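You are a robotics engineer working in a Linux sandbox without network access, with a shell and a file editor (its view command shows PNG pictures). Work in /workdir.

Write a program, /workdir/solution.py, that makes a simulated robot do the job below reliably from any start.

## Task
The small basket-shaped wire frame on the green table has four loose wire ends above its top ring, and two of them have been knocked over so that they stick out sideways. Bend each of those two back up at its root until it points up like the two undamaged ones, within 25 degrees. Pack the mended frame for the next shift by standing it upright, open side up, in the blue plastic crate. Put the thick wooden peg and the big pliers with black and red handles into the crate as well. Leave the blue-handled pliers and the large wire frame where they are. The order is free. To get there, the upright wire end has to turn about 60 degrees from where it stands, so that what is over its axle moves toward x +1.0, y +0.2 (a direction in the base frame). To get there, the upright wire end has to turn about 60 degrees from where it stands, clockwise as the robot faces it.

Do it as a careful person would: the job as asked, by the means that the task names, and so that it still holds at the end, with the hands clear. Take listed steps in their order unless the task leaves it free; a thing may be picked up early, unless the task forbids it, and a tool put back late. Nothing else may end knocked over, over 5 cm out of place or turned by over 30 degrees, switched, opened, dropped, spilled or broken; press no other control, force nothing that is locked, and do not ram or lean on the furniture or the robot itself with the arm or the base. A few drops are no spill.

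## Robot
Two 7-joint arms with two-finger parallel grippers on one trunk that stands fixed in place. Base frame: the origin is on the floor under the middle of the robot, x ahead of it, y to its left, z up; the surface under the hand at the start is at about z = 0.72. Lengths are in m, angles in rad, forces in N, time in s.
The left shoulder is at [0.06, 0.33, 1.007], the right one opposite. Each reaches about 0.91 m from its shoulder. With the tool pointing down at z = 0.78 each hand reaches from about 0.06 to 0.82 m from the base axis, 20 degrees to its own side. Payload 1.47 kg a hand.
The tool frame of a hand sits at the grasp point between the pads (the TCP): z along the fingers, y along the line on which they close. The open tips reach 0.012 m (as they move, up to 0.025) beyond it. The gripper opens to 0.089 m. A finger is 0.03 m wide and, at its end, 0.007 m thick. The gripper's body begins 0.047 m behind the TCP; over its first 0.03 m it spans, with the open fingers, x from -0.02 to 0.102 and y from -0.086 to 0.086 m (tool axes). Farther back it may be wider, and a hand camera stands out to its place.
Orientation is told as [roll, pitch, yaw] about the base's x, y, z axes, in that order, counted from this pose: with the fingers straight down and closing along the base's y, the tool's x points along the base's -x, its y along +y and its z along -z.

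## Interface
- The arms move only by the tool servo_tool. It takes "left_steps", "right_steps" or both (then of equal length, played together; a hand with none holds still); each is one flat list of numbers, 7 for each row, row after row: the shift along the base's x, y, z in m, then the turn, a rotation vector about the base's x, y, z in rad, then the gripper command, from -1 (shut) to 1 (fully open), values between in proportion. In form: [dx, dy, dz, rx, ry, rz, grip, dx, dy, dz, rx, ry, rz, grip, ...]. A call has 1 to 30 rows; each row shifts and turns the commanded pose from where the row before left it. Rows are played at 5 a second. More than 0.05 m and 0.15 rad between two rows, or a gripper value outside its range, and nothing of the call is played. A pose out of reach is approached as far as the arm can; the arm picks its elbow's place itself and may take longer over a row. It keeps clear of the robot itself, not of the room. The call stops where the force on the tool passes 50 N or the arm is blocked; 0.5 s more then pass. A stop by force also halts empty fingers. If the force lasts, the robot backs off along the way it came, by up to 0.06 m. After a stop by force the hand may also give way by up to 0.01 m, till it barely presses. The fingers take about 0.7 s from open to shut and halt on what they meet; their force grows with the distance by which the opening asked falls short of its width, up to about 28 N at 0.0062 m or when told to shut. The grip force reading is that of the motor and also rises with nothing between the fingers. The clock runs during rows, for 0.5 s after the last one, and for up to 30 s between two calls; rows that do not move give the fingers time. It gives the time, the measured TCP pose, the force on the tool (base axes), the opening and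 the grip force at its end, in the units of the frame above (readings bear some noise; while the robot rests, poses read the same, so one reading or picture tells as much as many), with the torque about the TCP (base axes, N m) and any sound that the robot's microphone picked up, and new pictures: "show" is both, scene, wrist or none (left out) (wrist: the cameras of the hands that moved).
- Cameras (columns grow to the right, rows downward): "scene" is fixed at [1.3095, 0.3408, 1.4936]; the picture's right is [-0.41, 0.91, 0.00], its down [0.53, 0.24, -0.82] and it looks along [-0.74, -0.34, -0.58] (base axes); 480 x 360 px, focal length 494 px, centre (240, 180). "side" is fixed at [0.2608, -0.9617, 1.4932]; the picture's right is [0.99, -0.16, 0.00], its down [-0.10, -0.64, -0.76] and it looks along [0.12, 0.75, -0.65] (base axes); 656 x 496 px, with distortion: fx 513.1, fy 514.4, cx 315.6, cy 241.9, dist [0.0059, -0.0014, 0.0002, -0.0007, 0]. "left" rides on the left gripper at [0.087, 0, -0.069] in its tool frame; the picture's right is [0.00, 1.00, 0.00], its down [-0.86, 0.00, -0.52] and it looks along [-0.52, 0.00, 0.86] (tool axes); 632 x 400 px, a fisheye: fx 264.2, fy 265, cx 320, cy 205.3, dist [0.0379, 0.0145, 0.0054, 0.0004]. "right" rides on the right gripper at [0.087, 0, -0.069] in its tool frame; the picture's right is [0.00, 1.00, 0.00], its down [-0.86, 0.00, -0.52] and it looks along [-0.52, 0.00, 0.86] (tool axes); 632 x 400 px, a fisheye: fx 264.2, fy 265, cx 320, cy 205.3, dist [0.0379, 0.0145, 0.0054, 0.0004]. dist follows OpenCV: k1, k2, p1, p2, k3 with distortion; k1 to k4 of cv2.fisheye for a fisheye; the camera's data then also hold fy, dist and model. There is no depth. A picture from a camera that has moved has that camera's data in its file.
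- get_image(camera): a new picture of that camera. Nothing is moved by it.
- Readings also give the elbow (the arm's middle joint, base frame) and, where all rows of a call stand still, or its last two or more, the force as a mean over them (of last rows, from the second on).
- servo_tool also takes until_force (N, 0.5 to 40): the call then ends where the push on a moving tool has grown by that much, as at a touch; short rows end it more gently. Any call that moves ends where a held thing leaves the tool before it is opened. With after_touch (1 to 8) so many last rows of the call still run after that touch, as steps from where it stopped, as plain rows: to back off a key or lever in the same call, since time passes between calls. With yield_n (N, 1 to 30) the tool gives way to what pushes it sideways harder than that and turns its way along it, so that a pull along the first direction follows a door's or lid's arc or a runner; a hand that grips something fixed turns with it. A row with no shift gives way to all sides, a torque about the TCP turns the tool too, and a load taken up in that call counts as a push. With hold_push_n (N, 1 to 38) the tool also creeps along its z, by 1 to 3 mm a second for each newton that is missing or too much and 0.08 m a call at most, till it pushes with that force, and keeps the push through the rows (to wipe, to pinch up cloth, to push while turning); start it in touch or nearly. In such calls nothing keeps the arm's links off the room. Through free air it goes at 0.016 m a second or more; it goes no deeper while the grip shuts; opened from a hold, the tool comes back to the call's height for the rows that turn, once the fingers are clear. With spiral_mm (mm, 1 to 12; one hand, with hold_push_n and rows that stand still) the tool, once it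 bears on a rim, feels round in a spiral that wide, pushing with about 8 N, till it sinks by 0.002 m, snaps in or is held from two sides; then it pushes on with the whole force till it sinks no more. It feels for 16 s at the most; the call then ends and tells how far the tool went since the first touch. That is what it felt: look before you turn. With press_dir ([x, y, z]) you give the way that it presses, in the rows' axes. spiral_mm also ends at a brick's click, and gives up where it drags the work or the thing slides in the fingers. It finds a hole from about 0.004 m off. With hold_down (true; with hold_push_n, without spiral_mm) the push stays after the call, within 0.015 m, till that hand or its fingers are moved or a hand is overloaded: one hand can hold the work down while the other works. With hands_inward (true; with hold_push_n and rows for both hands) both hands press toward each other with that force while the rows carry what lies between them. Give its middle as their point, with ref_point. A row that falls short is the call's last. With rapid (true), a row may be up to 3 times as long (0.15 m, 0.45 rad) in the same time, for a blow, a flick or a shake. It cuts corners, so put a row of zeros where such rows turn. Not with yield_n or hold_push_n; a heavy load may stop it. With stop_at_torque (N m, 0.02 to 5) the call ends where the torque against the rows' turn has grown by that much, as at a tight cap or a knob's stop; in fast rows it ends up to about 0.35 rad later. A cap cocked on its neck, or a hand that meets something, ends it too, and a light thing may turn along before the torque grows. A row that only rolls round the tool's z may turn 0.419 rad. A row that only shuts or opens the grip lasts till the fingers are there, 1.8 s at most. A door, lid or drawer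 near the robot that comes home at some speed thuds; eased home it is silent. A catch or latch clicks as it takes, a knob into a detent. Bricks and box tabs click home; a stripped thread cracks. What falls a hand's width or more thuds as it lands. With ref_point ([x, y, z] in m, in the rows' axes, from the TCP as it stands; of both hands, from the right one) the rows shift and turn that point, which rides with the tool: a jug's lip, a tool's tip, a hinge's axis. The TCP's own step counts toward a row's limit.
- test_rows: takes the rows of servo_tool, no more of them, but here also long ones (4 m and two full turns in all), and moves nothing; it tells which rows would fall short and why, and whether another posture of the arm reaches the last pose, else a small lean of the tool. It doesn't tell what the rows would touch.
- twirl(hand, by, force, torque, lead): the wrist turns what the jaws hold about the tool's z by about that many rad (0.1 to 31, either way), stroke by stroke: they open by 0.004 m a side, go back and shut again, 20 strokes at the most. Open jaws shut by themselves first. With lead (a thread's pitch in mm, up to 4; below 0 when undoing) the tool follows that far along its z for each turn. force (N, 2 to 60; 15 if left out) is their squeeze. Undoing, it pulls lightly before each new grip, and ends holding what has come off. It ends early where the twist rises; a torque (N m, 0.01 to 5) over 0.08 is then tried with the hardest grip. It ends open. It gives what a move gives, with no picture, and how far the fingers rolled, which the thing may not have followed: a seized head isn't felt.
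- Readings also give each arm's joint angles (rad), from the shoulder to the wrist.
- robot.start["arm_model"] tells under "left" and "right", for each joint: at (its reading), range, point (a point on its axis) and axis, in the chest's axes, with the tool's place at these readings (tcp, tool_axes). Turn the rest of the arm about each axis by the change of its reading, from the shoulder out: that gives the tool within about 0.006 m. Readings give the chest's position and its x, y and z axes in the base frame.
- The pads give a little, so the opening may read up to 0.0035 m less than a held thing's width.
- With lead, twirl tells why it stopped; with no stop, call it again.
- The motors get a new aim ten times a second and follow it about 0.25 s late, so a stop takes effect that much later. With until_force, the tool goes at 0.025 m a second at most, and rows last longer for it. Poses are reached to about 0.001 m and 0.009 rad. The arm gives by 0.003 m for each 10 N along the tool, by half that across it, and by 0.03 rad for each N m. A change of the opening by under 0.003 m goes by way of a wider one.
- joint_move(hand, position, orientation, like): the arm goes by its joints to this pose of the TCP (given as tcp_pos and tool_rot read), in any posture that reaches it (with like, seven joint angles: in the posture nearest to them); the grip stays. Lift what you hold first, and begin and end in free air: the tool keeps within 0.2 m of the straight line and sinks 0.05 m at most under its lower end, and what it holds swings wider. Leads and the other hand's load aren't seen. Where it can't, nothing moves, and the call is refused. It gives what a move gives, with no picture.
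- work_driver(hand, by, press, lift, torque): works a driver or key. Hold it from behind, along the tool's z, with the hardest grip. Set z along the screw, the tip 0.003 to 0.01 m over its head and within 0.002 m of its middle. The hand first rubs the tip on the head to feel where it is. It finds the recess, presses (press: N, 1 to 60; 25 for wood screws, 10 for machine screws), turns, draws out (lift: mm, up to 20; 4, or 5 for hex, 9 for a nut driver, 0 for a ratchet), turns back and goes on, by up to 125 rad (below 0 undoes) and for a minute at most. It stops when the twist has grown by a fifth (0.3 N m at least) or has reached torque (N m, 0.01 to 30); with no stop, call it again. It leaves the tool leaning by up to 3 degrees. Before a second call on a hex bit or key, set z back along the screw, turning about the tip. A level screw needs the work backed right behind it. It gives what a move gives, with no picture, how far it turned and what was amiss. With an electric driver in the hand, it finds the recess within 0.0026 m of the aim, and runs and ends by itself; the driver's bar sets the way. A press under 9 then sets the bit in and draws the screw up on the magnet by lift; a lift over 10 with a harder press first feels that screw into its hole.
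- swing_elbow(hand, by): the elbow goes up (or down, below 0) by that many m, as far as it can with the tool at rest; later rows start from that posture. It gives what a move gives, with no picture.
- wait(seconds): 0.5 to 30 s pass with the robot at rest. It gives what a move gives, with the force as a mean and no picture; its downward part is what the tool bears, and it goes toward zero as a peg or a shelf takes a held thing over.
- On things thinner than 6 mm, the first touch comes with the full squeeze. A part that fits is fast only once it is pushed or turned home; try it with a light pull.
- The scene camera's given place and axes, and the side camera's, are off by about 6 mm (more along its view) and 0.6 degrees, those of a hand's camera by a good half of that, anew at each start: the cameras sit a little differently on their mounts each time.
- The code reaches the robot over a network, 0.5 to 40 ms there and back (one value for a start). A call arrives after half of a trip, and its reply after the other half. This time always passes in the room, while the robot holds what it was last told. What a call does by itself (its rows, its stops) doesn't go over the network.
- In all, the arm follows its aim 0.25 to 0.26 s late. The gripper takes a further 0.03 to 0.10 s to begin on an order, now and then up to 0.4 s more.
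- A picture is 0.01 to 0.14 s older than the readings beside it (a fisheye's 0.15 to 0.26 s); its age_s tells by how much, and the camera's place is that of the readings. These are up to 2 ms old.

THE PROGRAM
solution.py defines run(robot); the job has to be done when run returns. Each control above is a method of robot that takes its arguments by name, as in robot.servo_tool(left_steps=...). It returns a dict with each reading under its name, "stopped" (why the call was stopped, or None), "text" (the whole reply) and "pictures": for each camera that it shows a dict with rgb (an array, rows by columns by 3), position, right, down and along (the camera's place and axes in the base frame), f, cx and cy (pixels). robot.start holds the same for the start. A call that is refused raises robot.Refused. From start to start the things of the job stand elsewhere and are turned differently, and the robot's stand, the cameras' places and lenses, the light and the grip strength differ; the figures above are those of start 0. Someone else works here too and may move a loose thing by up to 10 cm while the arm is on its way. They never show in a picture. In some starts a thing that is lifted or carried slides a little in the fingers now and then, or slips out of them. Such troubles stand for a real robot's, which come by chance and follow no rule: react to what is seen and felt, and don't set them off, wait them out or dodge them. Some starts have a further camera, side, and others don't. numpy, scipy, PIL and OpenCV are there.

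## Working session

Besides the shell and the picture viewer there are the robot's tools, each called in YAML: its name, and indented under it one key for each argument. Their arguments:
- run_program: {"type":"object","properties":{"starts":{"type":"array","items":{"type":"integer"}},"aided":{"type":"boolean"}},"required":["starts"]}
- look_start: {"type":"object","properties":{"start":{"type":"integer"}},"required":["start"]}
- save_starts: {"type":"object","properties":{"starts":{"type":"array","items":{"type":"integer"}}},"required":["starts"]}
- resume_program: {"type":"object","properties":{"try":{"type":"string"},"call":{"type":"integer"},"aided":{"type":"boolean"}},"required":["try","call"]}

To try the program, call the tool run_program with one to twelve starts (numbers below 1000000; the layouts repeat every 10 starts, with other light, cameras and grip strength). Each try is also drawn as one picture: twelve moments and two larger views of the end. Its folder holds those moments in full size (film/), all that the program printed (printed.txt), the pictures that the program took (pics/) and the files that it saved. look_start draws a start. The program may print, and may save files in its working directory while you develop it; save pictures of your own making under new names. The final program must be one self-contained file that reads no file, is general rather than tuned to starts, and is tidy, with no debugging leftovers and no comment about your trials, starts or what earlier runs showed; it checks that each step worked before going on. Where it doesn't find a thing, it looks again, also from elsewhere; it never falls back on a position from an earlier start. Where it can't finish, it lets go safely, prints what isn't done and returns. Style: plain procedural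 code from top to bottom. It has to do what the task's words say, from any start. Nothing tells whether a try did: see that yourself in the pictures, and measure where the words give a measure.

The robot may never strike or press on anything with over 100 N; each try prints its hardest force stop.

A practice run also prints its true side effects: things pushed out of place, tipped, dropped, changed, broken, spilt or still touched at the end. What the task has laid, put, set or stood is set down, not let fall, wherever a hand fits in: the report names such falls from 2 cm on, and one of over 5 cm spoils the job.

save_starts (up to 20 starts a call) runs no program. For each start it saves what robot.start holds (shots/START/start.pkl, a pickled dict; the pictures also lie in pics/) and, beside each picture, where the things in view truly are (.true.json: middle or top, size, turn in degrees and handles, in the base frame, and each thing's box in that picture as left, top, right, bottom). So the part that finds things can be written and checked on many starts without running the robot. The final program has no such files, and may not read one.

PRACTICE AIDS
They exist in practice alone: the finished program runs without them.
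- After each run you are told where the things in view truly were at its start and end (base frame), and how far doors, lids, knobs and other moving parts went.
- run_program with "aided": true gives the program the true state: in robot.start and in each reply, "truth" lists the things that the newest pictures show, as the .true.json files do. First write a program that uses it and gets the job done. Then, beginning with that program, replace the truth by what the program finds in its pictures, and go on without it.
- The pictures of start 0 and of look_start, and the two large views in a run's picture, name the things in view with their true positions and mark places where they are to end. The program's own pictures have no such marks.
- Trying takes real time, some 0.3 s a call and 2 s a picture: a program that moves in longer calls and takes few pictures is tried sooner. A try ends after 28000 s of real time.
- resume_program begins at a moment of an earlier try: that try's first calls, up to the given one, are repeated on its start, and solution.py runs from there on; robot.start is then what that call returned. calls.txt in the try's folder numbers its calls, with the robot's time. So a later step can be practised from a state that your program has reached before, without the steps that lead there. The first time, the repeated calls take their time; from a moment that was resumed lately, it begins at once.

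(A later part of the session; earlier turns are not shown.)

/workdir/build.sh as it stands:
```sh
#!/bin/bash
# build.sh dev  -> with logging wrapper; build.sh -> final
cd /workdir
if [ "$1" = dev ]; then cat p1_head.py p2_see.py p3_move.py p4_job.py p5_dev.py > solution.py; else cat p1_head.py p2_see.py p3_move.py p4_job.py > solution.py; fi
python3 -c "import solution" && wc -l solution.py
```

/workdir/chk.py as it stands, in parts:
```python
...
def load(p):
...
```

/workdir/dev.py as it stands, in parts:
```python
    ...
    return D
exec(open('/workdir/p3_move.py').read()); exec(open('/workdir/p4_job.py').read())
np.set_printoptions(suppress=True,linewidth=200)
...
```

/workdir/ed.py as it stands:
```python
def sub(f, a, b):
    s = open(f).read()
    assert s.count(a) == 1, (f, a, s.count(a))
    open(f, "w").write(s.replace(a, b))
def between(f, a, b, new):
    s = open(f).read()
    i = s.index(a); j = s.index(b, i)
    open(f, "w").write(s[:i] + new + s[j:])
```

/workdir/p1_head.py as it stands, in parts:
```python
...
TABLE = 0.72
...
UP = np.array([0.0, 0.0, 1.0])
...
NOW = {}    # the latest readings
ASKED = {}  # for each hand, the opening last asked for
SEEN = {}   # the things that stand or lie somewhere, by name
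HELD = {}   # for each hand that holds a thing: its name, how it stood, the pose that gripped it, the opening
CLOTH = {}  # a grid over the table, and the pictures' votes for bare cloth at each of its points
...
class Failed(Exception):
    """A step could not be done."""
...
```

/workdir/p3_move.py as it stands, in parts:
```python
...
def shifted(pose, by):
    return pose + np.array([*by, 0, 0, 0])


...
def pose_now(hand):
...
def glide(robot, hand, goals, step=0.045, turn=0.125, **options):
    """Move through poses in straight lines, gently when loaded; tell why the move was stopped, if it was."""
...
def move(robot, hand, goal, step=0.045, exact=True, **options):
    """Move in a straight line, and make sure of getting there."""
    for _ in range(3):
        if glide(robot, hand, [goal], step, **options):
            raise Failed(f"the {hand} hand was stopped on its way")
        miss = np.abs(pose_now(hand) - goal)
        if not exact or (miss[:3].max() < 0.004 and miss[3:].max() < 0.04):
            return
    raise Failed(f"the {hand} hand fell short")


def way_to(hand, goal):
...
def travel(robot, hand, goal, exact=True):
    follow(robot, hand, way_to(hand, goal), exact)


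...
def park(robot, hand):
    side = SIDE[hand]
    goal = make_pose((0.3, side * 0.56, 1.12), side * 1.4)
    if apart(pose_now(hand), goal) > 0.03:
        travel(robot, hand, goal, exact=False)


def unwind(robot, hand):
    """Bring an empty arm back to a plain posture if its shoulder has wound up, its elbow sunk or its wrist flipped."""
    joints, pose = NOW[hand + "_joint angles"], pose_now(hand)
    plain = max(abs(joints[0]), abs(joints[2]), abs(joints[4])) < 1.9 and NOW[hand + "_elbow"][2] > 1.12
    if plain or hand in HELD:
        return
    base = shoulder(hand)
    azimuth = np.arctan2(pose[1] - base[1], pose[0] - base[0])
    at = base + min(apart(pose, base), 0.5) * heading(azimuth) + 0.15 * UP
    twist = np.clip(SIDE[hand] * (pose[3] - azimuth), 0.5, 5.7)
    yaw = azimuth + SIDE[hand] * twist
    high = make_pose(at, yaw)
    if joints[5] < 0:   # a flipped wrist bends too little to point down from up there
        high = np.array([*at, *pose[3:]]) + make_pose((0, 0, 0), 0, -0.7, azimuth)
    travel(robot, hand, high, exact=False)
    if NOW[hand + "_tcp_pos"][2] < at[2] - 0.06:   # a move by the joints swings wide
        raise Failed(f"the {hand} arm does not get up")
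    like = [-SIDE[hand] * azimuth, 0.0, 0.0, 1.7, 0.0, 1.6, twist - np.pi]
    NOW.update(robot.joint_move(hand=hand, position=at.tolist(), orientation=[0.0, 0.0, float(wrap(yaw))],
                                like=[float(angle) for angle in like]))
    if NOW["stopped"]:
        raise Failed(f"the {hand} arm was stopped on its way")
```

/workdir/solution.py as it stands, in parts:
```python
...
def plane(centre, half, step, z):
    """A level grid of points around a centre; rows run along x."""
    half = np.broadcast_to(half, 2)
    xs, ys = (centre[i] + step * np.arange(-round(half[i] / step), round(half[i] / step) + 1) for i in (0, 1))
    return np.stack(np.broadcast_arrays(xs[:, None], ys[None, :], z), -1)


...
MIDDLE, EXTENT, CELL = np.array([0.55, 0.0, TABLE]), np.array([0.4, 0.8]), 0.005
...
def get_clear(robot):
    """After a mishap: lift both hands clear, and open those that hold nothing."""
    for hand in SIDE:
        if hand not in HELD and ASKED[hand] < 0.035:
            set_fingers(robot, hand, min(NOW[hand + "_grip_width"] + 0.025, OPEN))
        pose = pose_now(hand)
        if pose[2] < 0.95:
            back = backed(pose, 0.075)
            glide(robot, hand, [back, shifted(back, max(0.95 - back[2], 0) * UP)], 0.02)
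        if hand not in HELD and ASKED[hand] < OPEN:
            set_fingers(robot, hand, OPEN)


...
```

resume_program:
  try: "037_start87"
  call: 31

```text
start 87: the program ran to its end; ended at 60 s after 5 calls; force stops 0; side effects: none; picture: runs/040_start87/film.png
truly, at the start (base frame, m): small started wire frame middle [0.567, -0.018, 0.77], turned 172.0 degrees; crate top [0.631, 0.309, 0.733], turned 180.0 degrees; thick wooden mandrel middle [0.664, -0.195, 0.78], turned 72.0 degrees; combination pliers middle [0.346, -0.542, 0.728], turned -81.0 degrees
truly, at the end (base frame, m): upright wire end middle [0.557, 0.076, 0.824], turned to -60.0 degrees (shut 0.0, open 178.0); small started wire frame middle [0.567, -0.018, 0.77], turned 172.0 degrees; crate top [0.631, 0.309, 0.733], turned 180.0 degrees; thick wooden mandrel middle [0.664, -0.195, 0.78], turned 72.0 degrees; combination pliers middle [0.346, -0.542, 0.728], turned -81.0 degrees; upright wire end tip middle [0.431, -0.033, 0.845], turned to -0.0 degrees (shut 0.0, open 178.0); upright wire end middle middle [0.455, -0.03, 0.833], turned to -0.0 degrees (shut 0.0, open 178.0); upright wire end tip middle [0.656, -0.009, 0.882], turned to -0.0 degrees (shut 0.0, open 178.0); upright wire end middle middle [0.654, -0.009, 0.852], turned to 0.0 degrees (shut 0.0, open 178.0); upright wire end middle middle [0.555, 0.098, 0.836], turned to 0.0 degrees (shut 0.0, open 178.0); upright wire end tip middle [0.552, 0.126, 0.85], turned to -0.0 degrees (shut 0.0, open 178.0); steel parts dish middle [0.38, 0.73, 0.741], turned 180.0 degrees; long cut length of wire middle [0.32, 0.395, 0.721]; wire S-hook middle [0.46, 0.62, 0.722], turned -55.0 degrees; middle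 cut length of wire middle [0.389, 0.38, 0.721]; short cut length of wire middle [0.354, 0.36, 0.721]
truly, parts that move: pliers handle turns from 0 (shut) to 32 (open) degrees: 1 at the start, 1 to 1 on the way, 1 at the end; pliers handle turns from 0 (shut) to 32 (open) degrees: 1 at the start, 1 to 1 on the way, 1 at the end; pliers handle turns from 0 (shut) to 32 (open) degrees: 6 at the start, 6 to 6 on the way, 6 at the end; upright wire end turns from 0 (shut) to 178 (open) degrees: -60 at the start, -60 to -60 on the way, -60 at the end; upright wire end turns from 0 (shut) to 178 (open) degrees: -60 at the start, -60 to -60 on the way, -60 at the end; upright wire end tip turns from 0 (shut) to 178 (open) degrees: -0 at the start, -0 to -0 on the way, -0 at the end; upright wire end middle turns from 0 (shut) to 178 (open) degrees: -0 at the start, -0 to -0 on the way, -0 at the end; upright wire end tip turns from 0 (shut) to 178 (open) degrees: -0 at the start, -0 to -0 on the way, -0 at the end
start [0.6636, -0.1938, 1.0792] [-0.007, -0.004, -1.571] [0.169, 1.098, -0.679, -0.065, 0.698, 2.101, -1.356] [0.3412, -0.3179, 1.104] []
up [0.6626, -0.1934, 1.1124] [-0.007, -0.004, -1.571] [0.361, 0.883, -0.745, 0.347, 0.606, 1.993, -1.466] [0.309, -0.2743, 1.1643] [('right hand out of reach, approached as far as the arm can', 'row 1 (row 1: the arm is stretched; short by 0.01 m and 0.0 rad)')]
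up [0.6625, -0.1933, 1.1135] [-0.005, -0.004, -1.571] [0.38, 0.866, -0.75, 0.387, 0.595, 1.977, -1.475] [0.2997, -0.2716, 1.1693] [('right hand out of reach, approached as far as the arm can', 'row 1 (row 1: the arm is stretched; short by 0.04 m and 0.0 rad)')]
up [0.6614, -0.1941, 1.1147] [-0.007, -0.003, -1.571] [0.344, 0.876, -0.675, 0.337, 0.55, 1.995, -1.456] [0.3068, -0.2755, 1.1662] [('right hand out of reach, approached as far as the arm can', 'row 1 (row 1: the arm is stretched; short by 0.038 m and 0.0 rad)')]
in [0.5628, -0.192, 1.1127] [-0.005, -0.003, -1.571] [1.047, 0.274, -0.949, 1.398, 0.218, 1.587, -1.452] [0.1517, -0.2557, 1.2815] []
in [0.4626, -0.1934, 1.1141] [-0.002, -0.005, -1.571] [1.25, -0.25, -0.789, 1.792, -0.178, 1.531, -1.087] [0.0855, -0.3747, 1.2993] []
```

```bash
cd /workdir && python3 - <<'E'
from ed import sub
sub("p3_move.py", '''    plain = max(abs(joints[0]), abs(joints[2]), abs(joints[4])) < 1.9 and NOW[hand + "_elbow"][2] > 1.12
    if plain or hand in HELD:
        return
''', '''    wound = max(abs(joints[0]), abs(joints[2]), abs(joints[4])) > 1.9
    if hand in HELD or not (wound or joints[3] < ELBOW_STRAIGHT or NOW[hand + "_elbow"][2] < 1.12):
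        return
''')
sub("p3_move.py", '''    travel(robot, hand, high, exact=False)
    if NOW[hand + "_tcp_pos"][2] < at[2] - 0.06:   # a move by the joints swings wide
        raise Failed(f"the {hand} arm does not get up")
''', '''    for _ in range(3):
        if NOW[hand + "_joint angles"][3] < ELBOW_STRAIGHT:   # bent backward, it lets the hand go up but not inward
            glide(robot, hand, [shifted(pose_now(hand), 0.1 * UP)])
        travel(robot, hand, high, exact=False)
        if NOW[hand + "_tcp_pos"][2] > at[2] - 0.06:
            break
    else:   # a move by the joints swings wide
        raise Failed(f"the {hand} arm does not get up")
''')
E
sed -n 1,62p p1_head.py
python3 - <<'E'
import pickle, glob, numpy as np
R=[]
for f in sorted(glob.glob("/workdir/runs/0[23]*/joints.pkl")):
    J = pickle.load(open(f, "rb"))
    for h in ("left", "right"):
        for n,k,d in J:
            if h+"_grip_width" in d and d[h+"_grip_width"]<0.07 and abs(d[h+"_grip_width"]-0.036)>0.0015:
                R.append((d[h+"_joint angles"][3], f.split("/")[3], h, n, d[h+"_grip_width"], d[h+"_tcp_pos"]))
for r in sorted(R)[:12]: print(r)
E
```

```text
"""Mend the small wire frame and pack it into the crate with the peg and the big pliers."""
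import contextlib
import itertools

import cv2
import numpy as np
from scipy import ndimage, optimize
from scipy.spatial.transform import Rotation

# Sizes of the things (m, rad).
TABLE = 0.72
RINGS = ((0.0853, 0.0993), (0.0794, 0.0496), (0.0668, 0.0006))  # radius and height, top ring first
RING_R, RING_H = RINGS[0]
END_LENGTH, UPRIGHT = 0.082, np.radians(3.5)  # a wire end, and the outward lean of an undamaged one
GIVE = np.radians(3)  # how far the fingers swing before a wire end follows
PIVOT = 0.052  # from the middle of the pliers to their joint
PEG_R, PEG_H = 0.02, 0.12
CRATE_HALF = np.array([0.2, 0.15])
CRATE_H, CRATE_WALL, CRATE_FLOOR = 0.172, 0.019, 0.013
BIG_R, BIG_H = 0.19, 0.30

# The robot.
SIDE = {"left": 1, "right": -1}
SHOULDER = np.array([0.06, 0.33, 1.007])
UPPER_ARM, FOREARM = 0.298, 0.351
WRIST_BACK, WRIST_ASIDE = 0.247, 0.076  # from the TCP to the forearm's end, along and across the tool
OPEN = 0.089
LIFT = 0.04  # how high a thing is carried over the table
UP = np.array([0.0, 0.0, 1.0])
DOWN_POSE = np.diag([-1.0, 1.0, -1.0])

# For each grip, the opening on the way to it, and the least and greatest opening once it holds.
GRIPS = {"ring": (0.04, 0.001, 0.012), "straight": (0.075, 0.033, 0.046), "aslant": (0.066, 0.033, 0.046),
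         "both handles": (0.086, 0.055, 0.068), "one handle": (0.036, 0.011, 0.024), "neck": (0.086, 0.03, 0.068)}
# Ways to pinch a wire end (degrees): the closing line's skew from the end's axle, and the wire's slant on the pads.
# The greater the skew, the less the stroke depends on friction, but the further the hand has to lean.
PINCHES = ((90, 0), (70, 20), (-70, 20), (52, 35), (-52, 35))

# What is known while the job runs.
NOW = {}    # the latest readings
ASKED = {}  # for each hand, the opening last asked for
SEEN = {}   # the things that stand or lie somewhere, by name
HELD = {}   # for each hand that holds a thing: its name, how it stood, the pose that gripped it, the opening
CLOTH = {}  # a grid over the table, and the pictures' votes for bare cloth at each of its points
SNAGS = []  # poses that were tried and should rather not be tried again
JOLTS = []  # places at which a hand ran hard into something


class Failed(Exception):
    """A step could not be done."""


class Lost(Failed):
    """A thing is not to be seen from anywhere."""


class Slipped(Failed):
    """A thing has left the fingers."""


def heading(angle):
    angle = np.asarray(angle, float)
(0.297, '023_start30', 'left', 90, 0.0613, [0.5054, -0.2155, 0.917])
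(0.332, '035_start65', 'left', 211, 0.0615, [0.4666, -0.1473, 1.1041])
(0.34, '036_start70', 'left', 125, 0.0616, [0.526, -0.2093, 0.8902])
(0.346, '035_start65', 'left', 210, 0.0615, [0.7033, 0.1272, 1.0128])
(0.353, '035_start65', 'left', 316, 0.0613, [0.706, 0.1245, 1.0036])
(0.387, '023_start19', 'left', 118, 0.0341, [0.536, -0.1633, 0.9164])
(0.393, '035_start65', 'left', 317, 0.0613, [0.4592, -0.162, 1.0942])
(0.428, '035_start65', 'left', 370, 0.0613, [0.7132, 0.1396, 0.9975])
(0.431, '035_start65', 'left', 263, 0.0614, [0.7047, 0.1262, 1.004])
(0.466, '035_start65', 'left', 264, 0.0614, [0.4504, -0.1647, 1.0944])
(0.497, '023_start15', 'left', 108, 0.0616, [0.4242, -0.2459, 0.9856])
(0.501, '036_start65', 'left', 112, 0.0616, [0.4451, -0.2322, 0.9858])
```

```bash
cd /workdir && python3 - <<'E'
from ed import sub
sub("p1_head.py", '''OPEN = 0.089
''', '''ELBOW_STRAIGHT = 0.45  # the elbow joint's reading at full stretch
OPEN = 0.089
''')
sub("p3_move.py", '''        if NOW[hand + "_joint angles"][3] < ELBOW_STRAIGHT:   # bent backward, it lets the hand go up but not inward
            glide(robot, hand, [shifted(pose_now(hand), 0.1 * UP)])
''', '''        straighten(robot, hand)
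''')
sub("p3_move.py", '''def unwind(robot, hand):
''', '''def straighten(robot, hand):
    """Stretch an arm whose elbow has bent backward; so bent, it lets the hand go up but not inward."""
    if NOW[hand + "_joint angles"][3] < ELBOW_STRAIGHT:
        glide(robot, hand, [shifted(pose_now(hand), 0.1 * UP)])


def unwind(robot, hand):
''')
import subprocess
f = subprocess.run("grep -l 'def get_clear' p?_*.py", shell=True, capture_output=True, text=True).stdout.strip()
sub(f, '''            glide(robot, hand, [back, shifted(back, max(0.95 - back[2], 0) * UP)], 0.02)
''', '''            glide(robot, hand, [back, shifted(back, max(0.95 - back[2], 0) * UP)], 0.02)
        straighten(robot, hand)
''')
E
./build.sh && diff bak/solution_final_b.py solution.py; cat >> solution.py <<'E'

def run(robot):
    NOW.update(robot.start); ASKED.update(left=OPEN, right=OPEN)
    CLOTH["grid"] = plane(MIDDLE, EXTENT, CELL, TABLE)
    SEEN["big frame"] = {"at": np.array([0.656, -0.516, TABLE]), "score": 1.0}
    def show(tag):
        print(tag, NOW["time"], NOW["right_tcp_pos"], NOW["right_tool_rot"], NOW["right_joint angles"], NOW["right_elbow"])
    show("start")
    unwind(robot, "right"); show("unwound")
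    park(robot, "right"); show("parked")
E
```

```text
1427 solution.py
26a27
> ELBOW_STRAIGHT = 0.45  # the elbow joint's reading at full stretch
752a754,759
> def straighten(robot, hand):
>     """Stretch an arm whose elbow has bent backward; so bent, it lets the hand go up but not inward."""
>     if NOW[hand + "_joint angles"][3] < ELBOW_STRAIGHT:
>         glide(robot, hand, [shifted(pose_now(hand), 0.1 * UP)])
> 
> 
756,757c763,764
<     plain = max(abs(joints[0]), abs(joints[2]), abs(joints[4])) < 1.9 and NOW[hand + "_elbow"][2] > 1.12
<     if plain or hand in HELD:
---
>     wound = max(abs(joints[0]), abs(joints[2]), abs(joints[4])) > 1.9
>     if hand in HELD or not (wound or joints[3] < ELBOW_STRAIGHT or NOW[hand + "_elbow"][2] < 1.12):
767,768c774,779
<     travel(robot, hand, high, exact=False)
<     if NOW[hand + "_tcp_pos"][2] < at[2] - 0.06:   # a move by the joints swings wide
---
>     for _ in range(3):
>         straighten(robot, hand)
>         travel(robot, hand, high, exact=False)
>         if NOW[hand + "_tcp_pos"][2] > at[2] - 0.06:
>             break
>     else:   # a move by the joints swings wide
1198a1210
>         straighten(robot, hand)
```

resume_program:
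  try: "037_start87"
  call: 31

```text
start 87: the program ran to its end; ended at 63 s after 4 calls; force stops 0; side effects: none; picture: runs/041_start87/film.png
truly, at the start (base frame, m): small started wire frame middle [0.567, -0.018, 0.77], turned 172.0 degrees; crate top [0.631, 0.309, 0.733], turned 180.0 degrees; thick wooden mandrel middle [0.664, -0.195, 0.78], turned 72.0 degrees; combination pliers middle [0.346, -0.542, 0.728], turned -81.0 degrees
truly, at the end (base frame, m): small started wire frame middle [0.567, -0.018, 0.77], turned 172.0 degrees; crate top [0.631, 0.309, 0.733], turned 180.0 degrees; thick wooden mandrel middle [0.664, -0.195, 0.78], turned 72.0 degrees; combination pliers middle [0.346, -0.542, 0.728], turned -81.0 degrees; raised wire end middle [0.53, -0.467, 0.966], turned to -0.0 degrees (shut 0.0, open 178.0); raised wire end middle middle [0.545, -0.458, 0.977], turned to 0.0 degrees (shut 0.0, open 178.0); raised wire end tip middle [0.564, -0.443, 0.987], turned to -0.0 degrees (shut 0.0, open 178.0); pliers handle middle [0.369, -0.524, 0.728], turned to 1.0 degrees (shut 0.0, open 32.0); steel parts dish middle [0.38, 0.73, 0.741], turned 180.0 degrees; long cut length of wire middle [0.32, 0.395, 0.721]; wire S-hook middle [0.46, 0.62, 0.722], turned -55.0 degrees; middle cut length of wire middle [0.389, 0.38, 0.721]; short cut length of wire middle [0.354, 0.36, 0.721]
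truly, parts that move: upright wire end turns from 0 (shut) to 178 (open) degrees: -60 at the start, -60 to -60 on the way, -60 at the end; upright wire end turns from 0 (shut) to 178 (open) degrees: -60 at the start, -60 to -60 on the way, -60 at the end; upright wire end tip turns from 0 (shut) to 178 (open) degrees: -0 at the start, -0 to -0 on the way, -0 at the end; upright wire end middle turns from 0 (shut) to 178 (open) degrees: -0 at the start, -0 to -0 on the way, -0 at the end; upright wire end tip turns from 0 (shut) to 178 (open) degrees: -0 at the start, -0 to -0 on the way, -0 at the end; upright wire end middle turns from 0 (shut) to 178 (open) degrees: 0 at the start, 0 to 0 on the way, 0 at the end; upright wire end middle turns from 0 (shut) to 178 (open) degrees: -0 at the start, -0 to -0 on the way, -0 at the end; pliers handle turns from 0 (shut) to 32 (open) degrees: 1 at the start, 1 to 1 on the way, 1 at the end
start 54.5 [0.6636, -0.194, 1.0792] [-0.007, -0.004, -1.571] [0.169, 1.098, -0.679, -0.065, 0.698, 2.101, -1.356] [0.339, -0.3132, 1.102]
unwound 60.5 [0.5475, -0.22, 1.1565] [0.0, 0.002, -1.571] [0.197, 0.134, 0.026, 1.332, -0.002, 1.677, -1.347] [0.149, -0.3119, 1.2901]
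parked 63.0 [0.3034, -0.5595, 1.1191] [0.006, 0.0, -1.398] [-0.066, -0.553, -0.482, 2.042, -0.243, 1.595, -2.236] [-0.0535, -0.3502, 1.2813]
```

```bash
cd /workdir && ./build.sh && awk 'length>120' solution.py | wc -l && cp solution.py bak/solution_final_c.py && tail -5 solution.py
```

```text
1427 solution.py
0
        if not undone:
            break
    let_go(robot)
    for name in undone:
        print("Not done:", "the wire ends do not all stand up" if name == "wire ends" else f"packing the {name}")
```

run_program:
  starts: [90,91,92,93,94,95,96,97,98,99]
  aided: false

```text
start 90: the program ran to its end; ended at 527 s after 304 calls; force stops 0; side effects: none; picture: runs/042_start90/film.png
truly, at the start (base frame, m): small started wire frame middle [0.64, -0.05, 0.77], turned 180.0 degrees; crate top [0.681, 0.259, 0.733], turned 180.0 degrees; thick wooden mandrel middle [0.37, -0.233, 0.78], turned 87.0 degrees; combination pliers middle [0.423, -0.469, 0.728], turned -98.0 degrees; small blue pliers middle [0.419, 0.0, 0.727], turned -85.0 degrees; pliers handle middle [0.443, 0.012, 0.726], turned to 6.0 degrees (shut 0.0, open 32.0)
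truly, at the end (base frame, m): small started wire frame middle [0.752, 0.258, 0.784], turned -58.0 degrees; crate top [0.681, 0.259, 0.733], turned 180.0 degrees; thick wooden mandrel middle [0.55, 0.286, 0.793], turned 168.0 degrees; combination pliers middle [0.624, 0.272, 0.742], turned 90.0 degrees; raised wire end middle middle [0.595, -0.508, 0.977], turned to 0.0 degrees (shut 0.0, open 178.0); raised wire end tip middle [0.614, -0.493, 0.987], turned to -0.0 degrees (shut 0.0, open 178.0); steel parts dish middle [0.43, 0.68, 0.741], turned 180.0 degrees; wire S-hook middle [0.51, 0.57, 0.722], turned -55.0 degrees
truly, parts that move: pliers handle turns from 0 (shut) to 32 (open) degrees: 6 at the start, 0 to 6 on the way, 0 at the end; raised wire end middle turns from 0 (shut) to 178 (open) degrees: 0 at the start, 0 to 0 on the way, 0 at the end; pliers handle turns from 0 (shut) to 32 (open) degrees: 6 at the start, 6 to 6 on the way, 6 at the end; pliers handle turns from 0 (shut) to 32 (open) degrees: 1 at the start, 1 to 1 on the way, 1 at the end; raised wire end turns from 0 (shut) to 178 (open) degrees: -0 at the start, -0 to -0 on the way, -0 at the end; raised wire end tip turns from 0 (shut) to 178 (open) degrees: -0 at the start, -0 to -0 on the way, -0 at the end; upright wire end tip turns from 0 (shut) to 178 (open) degrees: -0 at the start, -0 to 0.8 on the way, 0.8 at the end; upright wire end middle turns from 0 (shut) to 178 (open) degrees: 0 at the start, 0 to 0 on the way, 0 at the end
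Trouble: the pliers slipped out of the fingers
Trouble: the peg slipped out of the fingers

start 91: the program ran to its end; ended at 564 s after 335 calls; force stops 0; side effects: none; picture: runs/042_start91/film.png
truly, at the start (base frame, m): small started wire frame middle [0.64, 0.05, 0.77], turned 180.0 degrees; crate top [0.681, 0.359, 0.733], turned 180.0 degrees; thick wooden mandrel middle [0.737, -0.137, 0.78], turned -18.0 degrees; combination pliers middle [0.397, -0.518, 0.728], turned 86.0 degrees
truly, at the end (base frame, m): small started wire frame middle [0.755, 0.36, 0.784], turned 117.0 degrees; crate top [0.681, 0.359, 0.733], turned 180.0 degrees; thick wooden mandrel middle [0.564, 0.31, 0.793], turned 9.0 degrees; combination pliers middle [0.632, 0.371, 0.742], turned 90.0 degrees; raised wire end middle [0.58, -0.417, 0.966], turned to -0.0 degrees (shut 0.0, open 178.0); raised wire end middle middle [0.595, -0.408, 0.977], turned to 0.0 degrees (shut 0.0, open 178.0); raised wire end tip middle [0.614, -0.393, 0.987], turned to -0.0 degrees (shut 0.0, open 178.0); long cut length of wire middle [0.37, 0.445, 0.721]; short cut length of wire middle [0.404, 0.41, 0.721]; middle cut length of wire middle [0.439, 0.43, 0.721]
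truly, parts that move: pliers handle turns from 0 (shut) to 32 (open) degrees: 1 at the start, 0 to 32 on the way, 0 at the end; pliers handle turns from 0 (shut) to 32 (open) degrees: 1 at the start, 1 to 1 on the way, 1 at the end; pliers handle turns from 0 (shut) to 32 (open) degrees: 6 at the start, 6 to 6 on the way, 6 at the end; raised wire end turns from 0 (shut) to 178 (open) degrees: -0 at the start, -0 to -0 on the way, -0 at the end; raised wire end middle turns from 0 (shut) to 178 (open) degrees: 0 at the start, 0 to 0 on the way, 0 at the end; raised wire end tip turns from 0 (shut) to 178 (open) degrees: -0 at the start, -0 to -0 on the way, -0 at the end; upright wire end middle turns from 0 (shut) to 178 (open) degrees: 0 at the start, -0.1 to 0.5 on the way, -0 at the end; upright wire end tip turns from 0 (shut) to 178 (open) degrees: -0 at the start, -0 to 1.2 on the way, 1.2 at the end
Trouble: the hand met something on its way to the pliers

start 92: the program ran to its end; ended at 440 s after 262 calls; force stops 0; side effects: none; picture: runs/042_start92/film.png
truly, at the start (base frame, m): small started wire frame middle [0.59, 0.0, 0.77], turned 180.0 degrees; crate top [0.631, 0.309, 0.733], turned 180.0 degrees; thick wooden mandrel middle [0.625, -0.155, 0.78], turned -143.0 degrees; combination pliers middle [0.364, -0.282, 0.728], turned -82.0 degrees; upright wire end tip middle [0.556, 0.141, 0.85], turned to -0.0 degrees (shut 0.0, open 178.0); raised wire end tip middle [0.564, -0.443, 0.987], turned to -0.0 degrees (shut 0.0, open 178.0); raised wire end middle middle [0.545, -0.458, 0.977], turned to 0.0 degrees (shut 0.0, open 178.0)
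truly, at the end (base frame, m): small started wire frame middle [0.705, 0.305, 0.784], turned -147.0 degrees; crate top [0.631, 0.309, 0.733], turned 180.0 degrees; thick wooden mandrel middle [0.505, 0.329, 0.793], turned 97.0 degrees; combination pliers middle [0.579, 0.322, 0.742], turned 89.0 degrees; raised wire end middle middle [0.545, -0.458, 0.977], turned to 0.0 degrees (shut 0.0, open 178.0); raised wire end tip middle [0.564, -0.443, 0.987], turned to -0.0 degrees (shut 0.0, open 178.0); steel parts dish middle [0.38, 0.73, 0.741], turned 180.0 degrees; long cut length of wire middle [0.32, 0.395, 0.721]; wire S-hook middle [0.46, 0.62, 0.722], turned -55.0 degrees; middle cut length of wire middle [0.389, 0.38, 0.721]
truly, parts that move: upright wire end tip turns from 0 (shut) to 178 (open) degrees: -0 at the start, -0 to 1 on the way, 1 at the end; raised wire end tip turns from 0 (shut) to 178 (open) degrees: -0 at the start, -0 to -0 on the way, -0 at the end; raised wire end middle turns from 0 (shut) to 178 (open) degrees: 0 at the start, 0 to 0 on the way, 0 at the end; pliers handle turns from 0 (shut) to 32 (open) degrees: 6 at the start, -0 to 6 on the way, 0 at the end; raised wire end turns from 0 (shut) to 178 (open) degrees: -0 at the start, -0 to -0 on the way, -0 at the end; short hooked wire end middle turns from 0 (shut) to 178 (open) degrees: 0 at the start, 0 to 0 on the way, 0 at the end; short hooked wire end tip turns from 0 (shut) to 178 (open) degrees: -0 at the start, -0 to -0 on the way, -0 at the end; upright wire end tip turns from 0 (shut) to 178 (open) degrees: -0 at the start, -0 to -0 on the way, -0 at the end
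Trouble: the picture does not show the pliers between the fingers

start 93: the program ran to its end; ended at 511 s after 305 calls; force stops 0; side effects: none; picture: runs/042_start93/film.png
truly, at the start (base frame, m): small started wire frame middle [0.54, 0.0, 0.77], turned 180.0 degrees; crate top [0.581, 0.309, 0.733], turned 180.0 degrees; thick wooden mandrel middle [0.574, -0.229, 0.78], turned 136.0 degrees; combination pliers middle [0.298, -0.547, 0.728], turned -63.0 degrees; raised wire end tip middle [0.514, -0.443, 0.987], turned to -0.0 degrees (shut 0.0, open 178.0); raised wire end middle middle [0.495, -0.458, 0.977], turned to 0.0 degrees (shut 0.0, open 178.0); pliers handle middle [0.343, 0.062, 0.726], turned to 6.0 degrees (shut 0.0, open 32.0); small blue pliers middle [0.319, 0.05, 0.727], turned -85.0 degrees
truly, at the end (base frame, m): small started wire frame middle [0.656, 0.304, 0.784], turned -151.0 degrees; crate top [0.581, 0.309, 0.733], turned 180.0 degrees; thick wooden mandrel middle [0.484, 0.195, 0.792], turned 97.0 degrees; combination pliers middle [0.508, 0.321, 0.742], turned 104.0 degrees; raised wire end middle [0.48, -0.467, 0.966], turned to -0.0 degrees (shut 0.0, open 178.0); raised wire end middle middle [0.495, -0.458, 0.977], turned to 0.0 degrees (shut 0.0, open 178.0); raised wire end tip middle [0.514, -0.443, 0.987], turned to -0.0 degrees (shut 0.0, open 178.0); upright wire end tip middle [0.595, 0.369, 0.9], turned to 0.1 degrees (shut 0.0, open 178.0); wire S-hook middle [0.41, 0.62, 0.722], turned -55.0 degrees; short hooked wire end middle middle [0.682, -0.51, 0.988], turned to 0.0 degrees (shut 0.0, open 178.0); steel parts dish middle [0.33, 0.73, 0.741], turned 180.0 degrees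; short hooked wire end tip middle [0.693, -0.511, 0.997], turned to -0.0 degrees (shut 0.0, open 178.0); long cut length of wire middle [0.27, 0.395, 0.721]; upright wire end middle middle [0.596, 0.368, 0.868], turned to 0.3 degrees (shut 0.0, open 178.0); middle cut length of wire middle [0.339, 0.38, 0.721]; large wire frame middle [0.606, -0.516, 0.87], turned 180.0 degrees
truly, parts that move: raised wire end tip turns from 0 (shut) to 178 (open) degrees: -0 at the start, -0 to -0 on the way, -0 at the end; raised wire end middle turns from 0 (shut) to 178 (open) degrees: 0 at the start, 0 to 0 on the way, 0 at the end; pliers handle turns from 0 (shut) to 32 (open) degrees: 6 at the start, 1 to 26.7 on the way, 20.9 at the end; pliers handle turns from 0 (shut) to 32 (open) degrees: 1 at the start, 1 to 1 on the way, 1 at the end; pliers handle turns from 0 (shut) to 32 (open) degrees: 6 at the start, 6 to 6 on the way, 6 at the end; raised wire end turns from 0 (shut) to 178 (open) degrees: -0 at the start, -0 to -0 on the way, -0 at the end; short hooked wire end middle turns from 0 (shut) to 178 (open) degrees: 0 at the start, 0 to 0 on the way, 0 at the end; short hooked wire end tip turns from 0 (shut) to 178 (open) degrees: -0 at the start, -0 to -0 on the way, -0 at the end
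Trouble: the hand met something on its way to the pliers
Trouble: the pliers slipped out of the fingers

start 94: the program ran to its end; ended at 768 s after 493 calls; force stops 0; side effects: none; picture: runs/042_start94/film.png
truly, at the start (base frame, m): small started wire frame middle [0.54, 0.0, 0.77], turned 180.0 degrees; crate top [0.581, 0.309, 0.733], turned 180.0 degrees; thick wooden mandrel middle [0.529, -0.196, 0.78], turned 122.0 degrees; combination pliers middle [0.261, -0.501, 0.728], turned -91.0 degrees; raised wire end tip middle [0.514, -0.443, 0.987], turned to -0.0 degrees (shut 0.0, open 178.0); raised wire end middle middle [0.495, -0.458, 0.977], turned to 0.0 degrees (shut 0.0, open 178.0); pliers handle middle [0.343, 0.062, 0.726], turned to 6.0 degrees (shut 0.0, open 32.0); small blue pliers middle [0.319, 0.05, 0.727], turned -85.0 degrees
truly, at the end (base frame, m): small started wire frame middle [0.513, -0.176, 0.79], turned 119.0 degrees; crate top [0.581, 0.309, 0.733], turned 180.0 degrees; thick wooden mandrel middle [0.503, -0.278, 0.74], turned 161.0 degrees; combination pliers middle [0.51, 0.29, 0.741], turned -90.0 degrees; raised wire end middle [0.48, -0.467, 0.966], turned to -0.0 degrees (shut 0.0, open 178.0); raised wire end middle middle [0.495, -0.458, 0.977], turned to 0.0 degrees (shut 0.0, open 178.0); raised wire end tip middle [0.514, -0.443, 0.987], turned to -0.0 degrees (shut 0.0, open 178.0); short hooked wire end middle middle [0.682, -0.51, 0.988], turned to 0.0 degrees (shut 0.0, open 178.0); short hooked wire end tip middle [0.693, -0.511, 0.997], turned to -0.0 degrees (shut 0.0, open 178.0); wire S-hook middle [0.41, 0.62, 0.722], turned -55.0 degrees; large wire frame middle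 [0.606, -0.516, 0.87], turned -180.0 degrees; steel parts dish middle [0.33, 0.73, 0.741], turned 180.0 degrees; long cut length of wire middle [0.27, 0.395, 0.721]; middle cut length of wire middle [0.339, 0.38, 0.721]; short cut length of wire middle [0.304, 0.36, 0.721]; small wire hoop middle [0.5, 0.53, 0.721], turned 180.0 degrees
truly, parts that move: raised wire end tip turns from 0 (shut) to 178 (open) degrees: -0 at the start, -0 to -0 on the way, -0 at the end; raised wire end middle turns from 0 (shut) to 178 (open) degrees: 0 at the start, 0 to 0 on the way, 0 at the end; pliers handle turns from 0 (shut) to 32 (open) degrees: 6 at the start, -0 to 6 on the way, 6 at the end; pliers handle turns from 0 (shut) to 32 (open) degrees: 1 at the start, 1 to 1 on the way, 1 at the end; pliers handle turns from 0 (shut) to 32 (open) degrees: 6 at the start, 6 to 6 on the way, 6 at the end; raised wire end turns from 0 (shut) to 178 (open) degrees: -0 at the start, -0 to -0 on the way, -0 at the end; short hooked wire end middle turns from 0 (shut) to 178 (open) degrees: 0 at the start, 0 to 0 on the way, 0 at the end; short hooked wire end tip turns from 0 (shut) to 178 (open) degrees: -0 at the start, -0 to -0 on the way, -0 at the end
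Trouble: no picture shows the frame
Trouble: no picture shows the frame
Trouble: neither hand gets at the peg
Trouble: neither hand gets at the peg
Trouble: neither hand gets at the peg
Trouble: neither hand gets at the peg
Trouble: no picture shows the frame
Trouble: no picture shows the frame
Trouble: no picture shows the frame
Trouble: neither hand gets at the peg
Trouble: neither hand gets at the peg
Trouble: neither hand gets at the peg
Trouble: neither hand gets at the peg
Trouble: no picture shows the frame
Not done: packing the peg
Not done: packing the frame
Not done: the wire ends do not all stand up

start 95: the program ran to its end; ended at 518 s after 299 calls; force stops 0; side effects: none; picture: runs/042_start95/film.png
truly, at the start (base frame, m): small started wire frame middle [0.66, -0.125, 0.77], turned 164.0 degrees; crate top [0.711, 0.233, 0.733], turned 173.0 degrees; thick wooden mandrel middle [0.415, -0.231, 0.78], turned -4.0 degrees; combination pliers middle [0.394, -0.612, 0.728], turned -94.0 degrees; small blue pliers middle [0.419, 0.0, 0.727], turned -85.0 degrees; pliers handle middle [0.443, 0.012, 0.726], turned to 6.0 degrees (shut 0.0, open 32.0); raised wire end tip middle [0.614, -0.493, 0.987], turned to -0.0 degrees (shut 0.0, open 178.0); raised wire end middle middle [0.595, -0.508, 0.977], turned to 0.0 degrees (shut 0.0, open 178.0)
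truly, at the end (base frame, m): small started wire frame middle [0.797, 0.251, 0.784], turned -155.0 degrees; crate top [0.712, 0.233, 0.733], turned 173.0 degrees; thick wooden mandrel middle [0.584, 0.276, 0.793], turned 126.0 degrees; combination pliers middle [0.697, 0.244, 0.742], turned 83.0 degrees; raised wire end middle middle [0.595, -0.508, 0.977], turned to 0.0 degrees (shut 0.0, open 178.0); raised wire end tip middle [0.614, -0.493, 0.987], turned to -0.0 degrees (shut 0.0, open 178.0); steel parts dish middle [0.43, 0.68, 0.741], turned 180.0 degrees
truly, parts that move: pliers handle turns from 0 (shut) to 32 (open) degrees: 6 at the start, 0 to 6 on the way, 0 at the end; raised wire end tip turns from 0 (shut) to 178 (open) degrees: -0 at the start, -0 to -0 on the way, -0 at the end; raised wire end middle turns from 0 (shut) to 178 (open) degrees: 0 at the start, 0 to 0 on the way, 0 at the end; pliers handle turns from 0 (shut) to 32 (open) degrees: 6 at the start, 6 to 6 on the way, 6 at the end; pliers handle turns from 0 (shut) to 32 (open) degrees: 1 at the start, 1 to 1 on the way, 1 at the end; raised wire end turns from 0 (shut) to 178 (open) degrees: -0 at the start, -0 to -0 on the way, -0 at the end; upright wire end turns from 0 (shut) to 178 (open) degrees: -60 at the start, -60 to 0.3 on the way, 0.3 at the end; upright wire end tip turns from 0 (shut) to 178 (open) degrees: -0 at the start, -0 to -0 on the way, -0 at the end
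Trouble: the peg slipped out of the fingers

start 96: the program ran to its end; ended at 376 s after 241 calls; force stops 0; side effects: none; picture: runs/042_start96/film.png
truly, at the start (base frame, m): small started wire frame middle [0.54, 0.05, 0.77], turned 180.0 degrees; crate top [0.581, 0.359, 0.733], turned 180.0 degrees; thick wooden mandrel middle [0.571, -0.105, 0.78], turned 142.0 degrees; combination pliers middle [0.315, -0.305, 0.728], turned -89.0 degrees; raised wire end tip middle [0.514, -0.393, 0.987], turned to -0.0 degrees (shut 0.0, open 178.0); raised wire end middle middle [0.495, -0.408, 0.977], turned to 0.0 degrees (shut 0.0, open 178.0)
truly, at the end (base frame, m): small started wire frame middle [0.65, 0.367, 0.784], turned -149.0 degrees; crate top [0.581, 0.359, 0.733], turned 180.0 degrees; thick wooden mandrel middle [0.453, 0.326, 0.793], turned 143.0 degrees; combination pliers middle [0.512, 0.342, 0.741], turned -89.0 degrees; raised wire end middle [0.48, -0.417, 0.966], turned to -0.0 degrees (shut 0.0, open 178.0); raised wire end middle middle [0.495, -0.408, 0.977], turned to 0.0 degrees (shut 0.0, open 178.0); raised wire end tip middle [0.514, -0.393, 0.987], turned to -0.0 degrees (shut 0.0, open 178.0); upright wire end tip middle [0.587, 0.429, 0.9], turned to 0.1 degrees (shut 0.0, open 178.0); straight wire end tip middle [0.493, -0.298, 0.869], turned to -0.0 degrees (shut 0.0, open 178.0); straight wire end middle middle [0.499, -0.304, 0.86], turned to -0.0 degrees (shut 0.0, open 178.0); short hooked wire end middle middle [0.682, -0.46, 0.988], turned to 0.0 degrees (shut 0.0, open 178.0); long cut length of wire middle [0.27, 0.445, 0.721]; middle cut length of wire middle [0.339, 0.43, 0.721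]; short hooked wire end tip middle [0.693, -0.461, 0.997], turned to -0.0 degrees (shut 0.0, open 178.0); large wire frame middle [0.606, -0.466, 0.87], turned 180.0 degrees; short cut length of wire middle [0.304, 0.41, 0.721]
truly, parts that move: raised wire end tip turns from 0 (shut) to 178 (open) degrees: -0 at the start, -0 to -0 on the way, -0 at the end; raised wire end middle turns from 0 (shut) to 178 (open) degrees: 0 at the start, 0 to 0 on the way, 0 at the end; pliers handle turns from 0 (shut) to 32 (open) degrees: 6 at the start, -0 to 6 on the way, -0 at the end; raised wire end turns from 0 (shut) to 178 (open) degrees: -0 at the start, -0 to -0 on the way, -0 at the end; short hooked wire end middle turns from 0 (shut) to 178 (open) degrees: 0 at the start, 0 to 0 on the way, 0 at the end; upright wire end turns from 0 (shut) to 178 (open) degrees: -60 at the start, -60 to 1 on the way, 1 at the end; upright wire end middle turns from 0 (shut) to 178 (open) degrees: 0 at the start, 0 to 0 on the way, -0 at the end; upright wire end tip turns from 0 (shut) to 178 (open) degrees: -0 at the start, -0 to 0.1 on the way, 0.1 at the end

start 97: the program ran to its end; ended at 648 s after 371 calls; force stops 0; side effects: none; picture: runs/042_start97/film.png
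truly, at the start (base frame, m): small started wire frame middle [0.567, -0.018, 0.77], turned 172.0 degrees; crate top [0.631, 0.309, 0.733], turned 180.0 degrees; thick wooden mandrel middle [0.664, -0.195, 0.78], turned 72.0 degrees; combination pliers middle [0.346, -0.542, 0.728], turned -81.0 degrees; raised wire end tip middle [0.564, -0.443, 0.987], turned to -0.0 degrees (shut 0.0, open 178.0); raised wire end middle middle [0.545, -0.458, 0.977], turned to 0.0 degrees (shut 0.0, open 178.0); small blue pliers middle [0.369, 0.05, 0.727], turned -85.0 degrees; pliers handle middle [0.393, 0.062, 0.726], turned to 6.0 degrees (shut 0.0, open 32.0); short cut length of wire middle [0.354, 0.36, 0.721]
truly, at the end (base frame, m): small started wire frame middle [0.701, 0.309, 0.784], turned -149.0 degrees; crate top [0.631, 0.309, 0.733], turned 180.0 degrees; thick wooden mandrel middle [0.496, 0.277, 0.793], turned 132.0 degrees; combination pliers middle [0.562, 0.291, 0.741], turned -91.0 degrees; raised wire end middle [0.53, -0.467, 0.966], turned to -0.0 degrees (shut 0.0, open 178.0); raised wire end middle middle [0.545, -0.458, 0.977], turned to 0.0 degrees (shut 0.0, open 178.0); raised wire end tip middle [0.564, -0.443, 0.987], turned to -0.0 degrees (shut 0.0, open 178.0); straight wire end tip middle [0.543, -0.348, 0.869], turned to -0.0 degrees (shut 0.0, open 178.0); steel parts dish middle [0.38, 0.73, 0.741], turned 180.0 degrees; long cut length of wire middle [0.32, 0.395, 0.721]; wire S-hook middle [0.46, 0.62, 0.722], turned -55.0 degrees; upright wire end tip middle [0.639, 0.371, 0.9], turned to 0.4 degrees (shut 0.0, open 178.0); middle cut length of wire middle [0.389, 0.38, 0.721]; short cut length of wire middle [0.354, 0.36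, 0.721]
truly, parts that move: raised wire end tip turns from 0 (shut) to 178 (open) degrees: -0 at the start, -0 to -0 on the way, -0 at the end; raised wire end middle turns from 0 (shut) to 178 (open) degrees: 0 at the start, 0 to 0 on the way, 0 at the end; pliers handle turns from 0 (shut) to 32 (open) degrees: 6 at the start, -0 to 20.5 on the way, -0 at the end; pliers handle turns from 0 (shut) to 32 (open) degrees: 1 at the start, 1 to 1 on the way, 1 at the end; pliers handle turns from 0 (shut) to 32 (open) degrees: 6 at the start, 6 to 6 on the way, 6 at the end; raised wire end turns from 0 (shut) to 178 (open) degrees: -0 at the start, -0 to -0 on the way, -0 at the end; short hooked wire end middle turns from 0 (shut) to 178 (open) degrees: 0 at the start, 0 to 0 on the way, 0 at the end; short hooked wire end tip turns from 0 (shut) to 178 (open) degrees: -0 at the start, -0 to -0 on the way, -0 at the end
Trouble: the hand met something on its way to the pliers
Trouble: the pliers slipped out of the fingers

start 98: the program ran to its end; ended at 538 s after 319 calls; force stops 0; side effects: none; picture: runs/042_start98/film.png
truly, at the start (base frame, m): small started wire frame middle [0.54, 0.0, 0.77], turned 180.0 degrees; crate top [0.581, 0.309, 0.733], turned 180.0 degrees; thick wooden mandrel middle [0.31, -0.09, 0.78], turned 34.0 degrees; combination pliers middle [0.294, -0.616, 0.728], turned -122.0 degrees; raised wire end tip middle [0.514, -0.443, 0.987], turned to -0.0 degrees (shut 0.0, open 178.0); raised wire end middle middle [0.495, -0.458, 0.977], turned to 0.0 degrees (shut 0.0, open 178.0); pliers handle middle [0.343, 0.062, 0.726], turned to 6.0 degrees (shut 0.0, open 32.0); small blue pliers middle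 [0.319, 0.05, 0.727], turned -85.0 degrees
truly, at the end (base frame, m): small started wire frame middle [0.653, 0.307, 0.784], turned -149.0 degrees; crate top [0.581, 0.309, 0.733], turned 180.0 degrees; thick wooden mandrel middle [0.454, 0.279, 0.793], turned 124.0 degrees; combination pliers middle [0.512, 0.295, 0.741], turned -91.0 degrees; raised wire end middle [0.48, -0.467, 0.966], turned to -0.0 degrees (shut 0.0, open 178.0); raised wire end middle middle [0.495, -0.458, 0.977], turned to 0.0 degrees (shut 0.0, open 178.0); raised wire end tip middle [0.514, -0.443, 0.987], turned to -0.0 degrees (shut 0.0, open 178.0); straight wire end tip middle [0.493, -0.348, 0.869], turned to -0.0 degrees (shut 0.0, open 178.0); short hooked wire end middle middle [0.682, -0.51, 0.988], turned to 0.0 degrees (shut 0.0, open 178.0); upright wire end tip middle [0.589, 0.37, 0.899], turned to 0.1 degrees (shut 0.0, open 178.0); short hooked wire end tip middle [0.693, -0.511, 0.997], turned to -0.0 degrees (shut 0.0, open 178.0); large wire frame middle [0.606, -0.516, 0.87], turned 180.0 degrees; wire S-hook middle [0.41, 0.62, 0.722], turned -55.0 degrees; steel parts dish middle [0.33, 0.73, 0.741], turned 180.0 degrees; upright wire end middle middle [0.591, 0.368, 0.868], turned to -0.0 degrees (shut 0.0, open 178.0); long cut length of wire middle [0.27, 0.395, 0.721]
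truly, parts that move: raised wire end tip turns from 0 (shut) to 178 (open) degrees: -0 at the start, -0 to -0 on the way, -0 at the end; raised wire end middle turns from 0 (shut) to 178 (open) degrees: 0 at the start, 0 to 0 on the way, 0 at the end; pliers handle turns from 0 (shut) to 32 (open) degrees: 6 at the start, -0 to 6 on the way, -0 at the end; pliers handle turns from 0 (shut) to 32 (open) degrees: 1 at the start, 1 to 1 on the way, 1 at the end; pliers handle turns from 0 (shut) to 32 (open) degrees: 6 at the start, 6 to 6 on the way, 6 at the end; raised wire end turns from 0 (shut) to 178 (open) degrees: -0 at the start, -0 to -0 on the way, -0 at the end; short hooked wire end middle turns from 0 (shut) to 178 (open) degrees: 0 at the start, 0 to 0 on the way, 0 at the end; short hooked wire end tip turns from 0 (shut) to 178 (open) degrees: -0 at the start, -0 to -0 on the way, -0 at the end

start 99: the program ran to its end; ended at 520 s after 299 calls; force stops 0; side effects: none; picture: runs/042_start99/film.png
truly, at the start (base frame, m): small started wire frame middle [0.59, 0.0, 0.77], turned 180.0 degrees; crate top [0.631, 0.309, 0.733], turned 180.0 degrees; thick wooden mandrel middle [0.656, -0.262, 0.78], turned -155.0 degrees; combination pliers middle [0.365, -0.469, 0.728], turned 92.0 degrees; small blue pliers middle [0.369, 0.05, 0.727], turned -85.0 degrees; pliers handle middle [0.393, 0.062, 0.726], turned to 6.0 degrees (shut 0.0, open 32.0); raised wire end tip middle [0.564, -0.443, 0.987], turned to -0.0 degrees (shut 0.0, open 178.0); raised wire end middle middle [0.545, -0.458, 0.977], turned to 0.0 degrees (shut 0.0, open 178.0); short cut length of wire middle [0.354, 0.36, 0.721]
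truly, at the end (base frame, m): small started wire frame middle [0.701, 0.308, 0.784], turned -59.0 degrees; crate top [0.631, 0.309, 0.733], turned 180.0 degrees; thick wooden mandrel middle [0.499, 0.278, 0.793], turned -64.0 degrees; combination pliers middle [0.58, 0.323, 0.742], turned 91.0 degrees; raised wire end middle [0.53, -0.467, 0.966], turned to -0.0 degrees (shut 0.0, open 178.0); raised wire end middle middle [0.545, -0.458, 0.977], turned to 0.0 degrees (shut 0.0, open 178.0); raised wire end tip middle [0.564, -0.443, 0.987], turned to -0.0 degrees (shut 0.0, open 178.0); straight wire end tip middle [0.543, -0.348, 0.869], turned to -0.0 degrees (shut 0.0, open 178.0); steel parts dish middle [0.38, 0.73, 0.741], turned 180.0 degrees; long cut length of wire middle [0.32, 0.395, 0.721]; wire S-hook middle [0.46, 0.62, 0.722], turned -55.0 degrees; upright wire end tip middle [0.637, 0.371, 0.896], turned to -0.0 degrees (shut 0.0, open 178.0); middle cut length of wire middle [0.389, 0.38, 0.721]
truly, parts that move: pliers handle turns from 0 (shut) to 32 (open) degrees: 6 at the start, 0 to 6 on the way, 0 at the end; raised wire end tip turns from 0 (shut) to 178 (open) degrees: -0 at the start, -0 to -0 on the way, -0 at the end; raised wire end middle turns from 0 (shut) to 178 (open) degrees: 0 at the start, 0 to 0 on the way, 0 at the end; pliers handle turns from 0 (shut) to 32 (open) degrees: 1 at the start, 1 to 1 on the way, 1 at the end; pliers handle turns from 0 (shut) to 32 (open) degrees: 6 at the start, 6 to 6 on the way, 6 at the end; raised wire end turns from 0 (shut) to 178 (open) degrees: -0 at the start, -0 to -0 on the way, -0 at the end; short hooked wire end middle turns from 0 (shut) to 178 (open) degrees: 0 at the start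, 0 to 0 on the way, 0 at the end; short hooked wire end tip turns from 0 (shut) to 178 (open) degrees: -0 at the start, -0 to -0 on the way, -0 at the end
```

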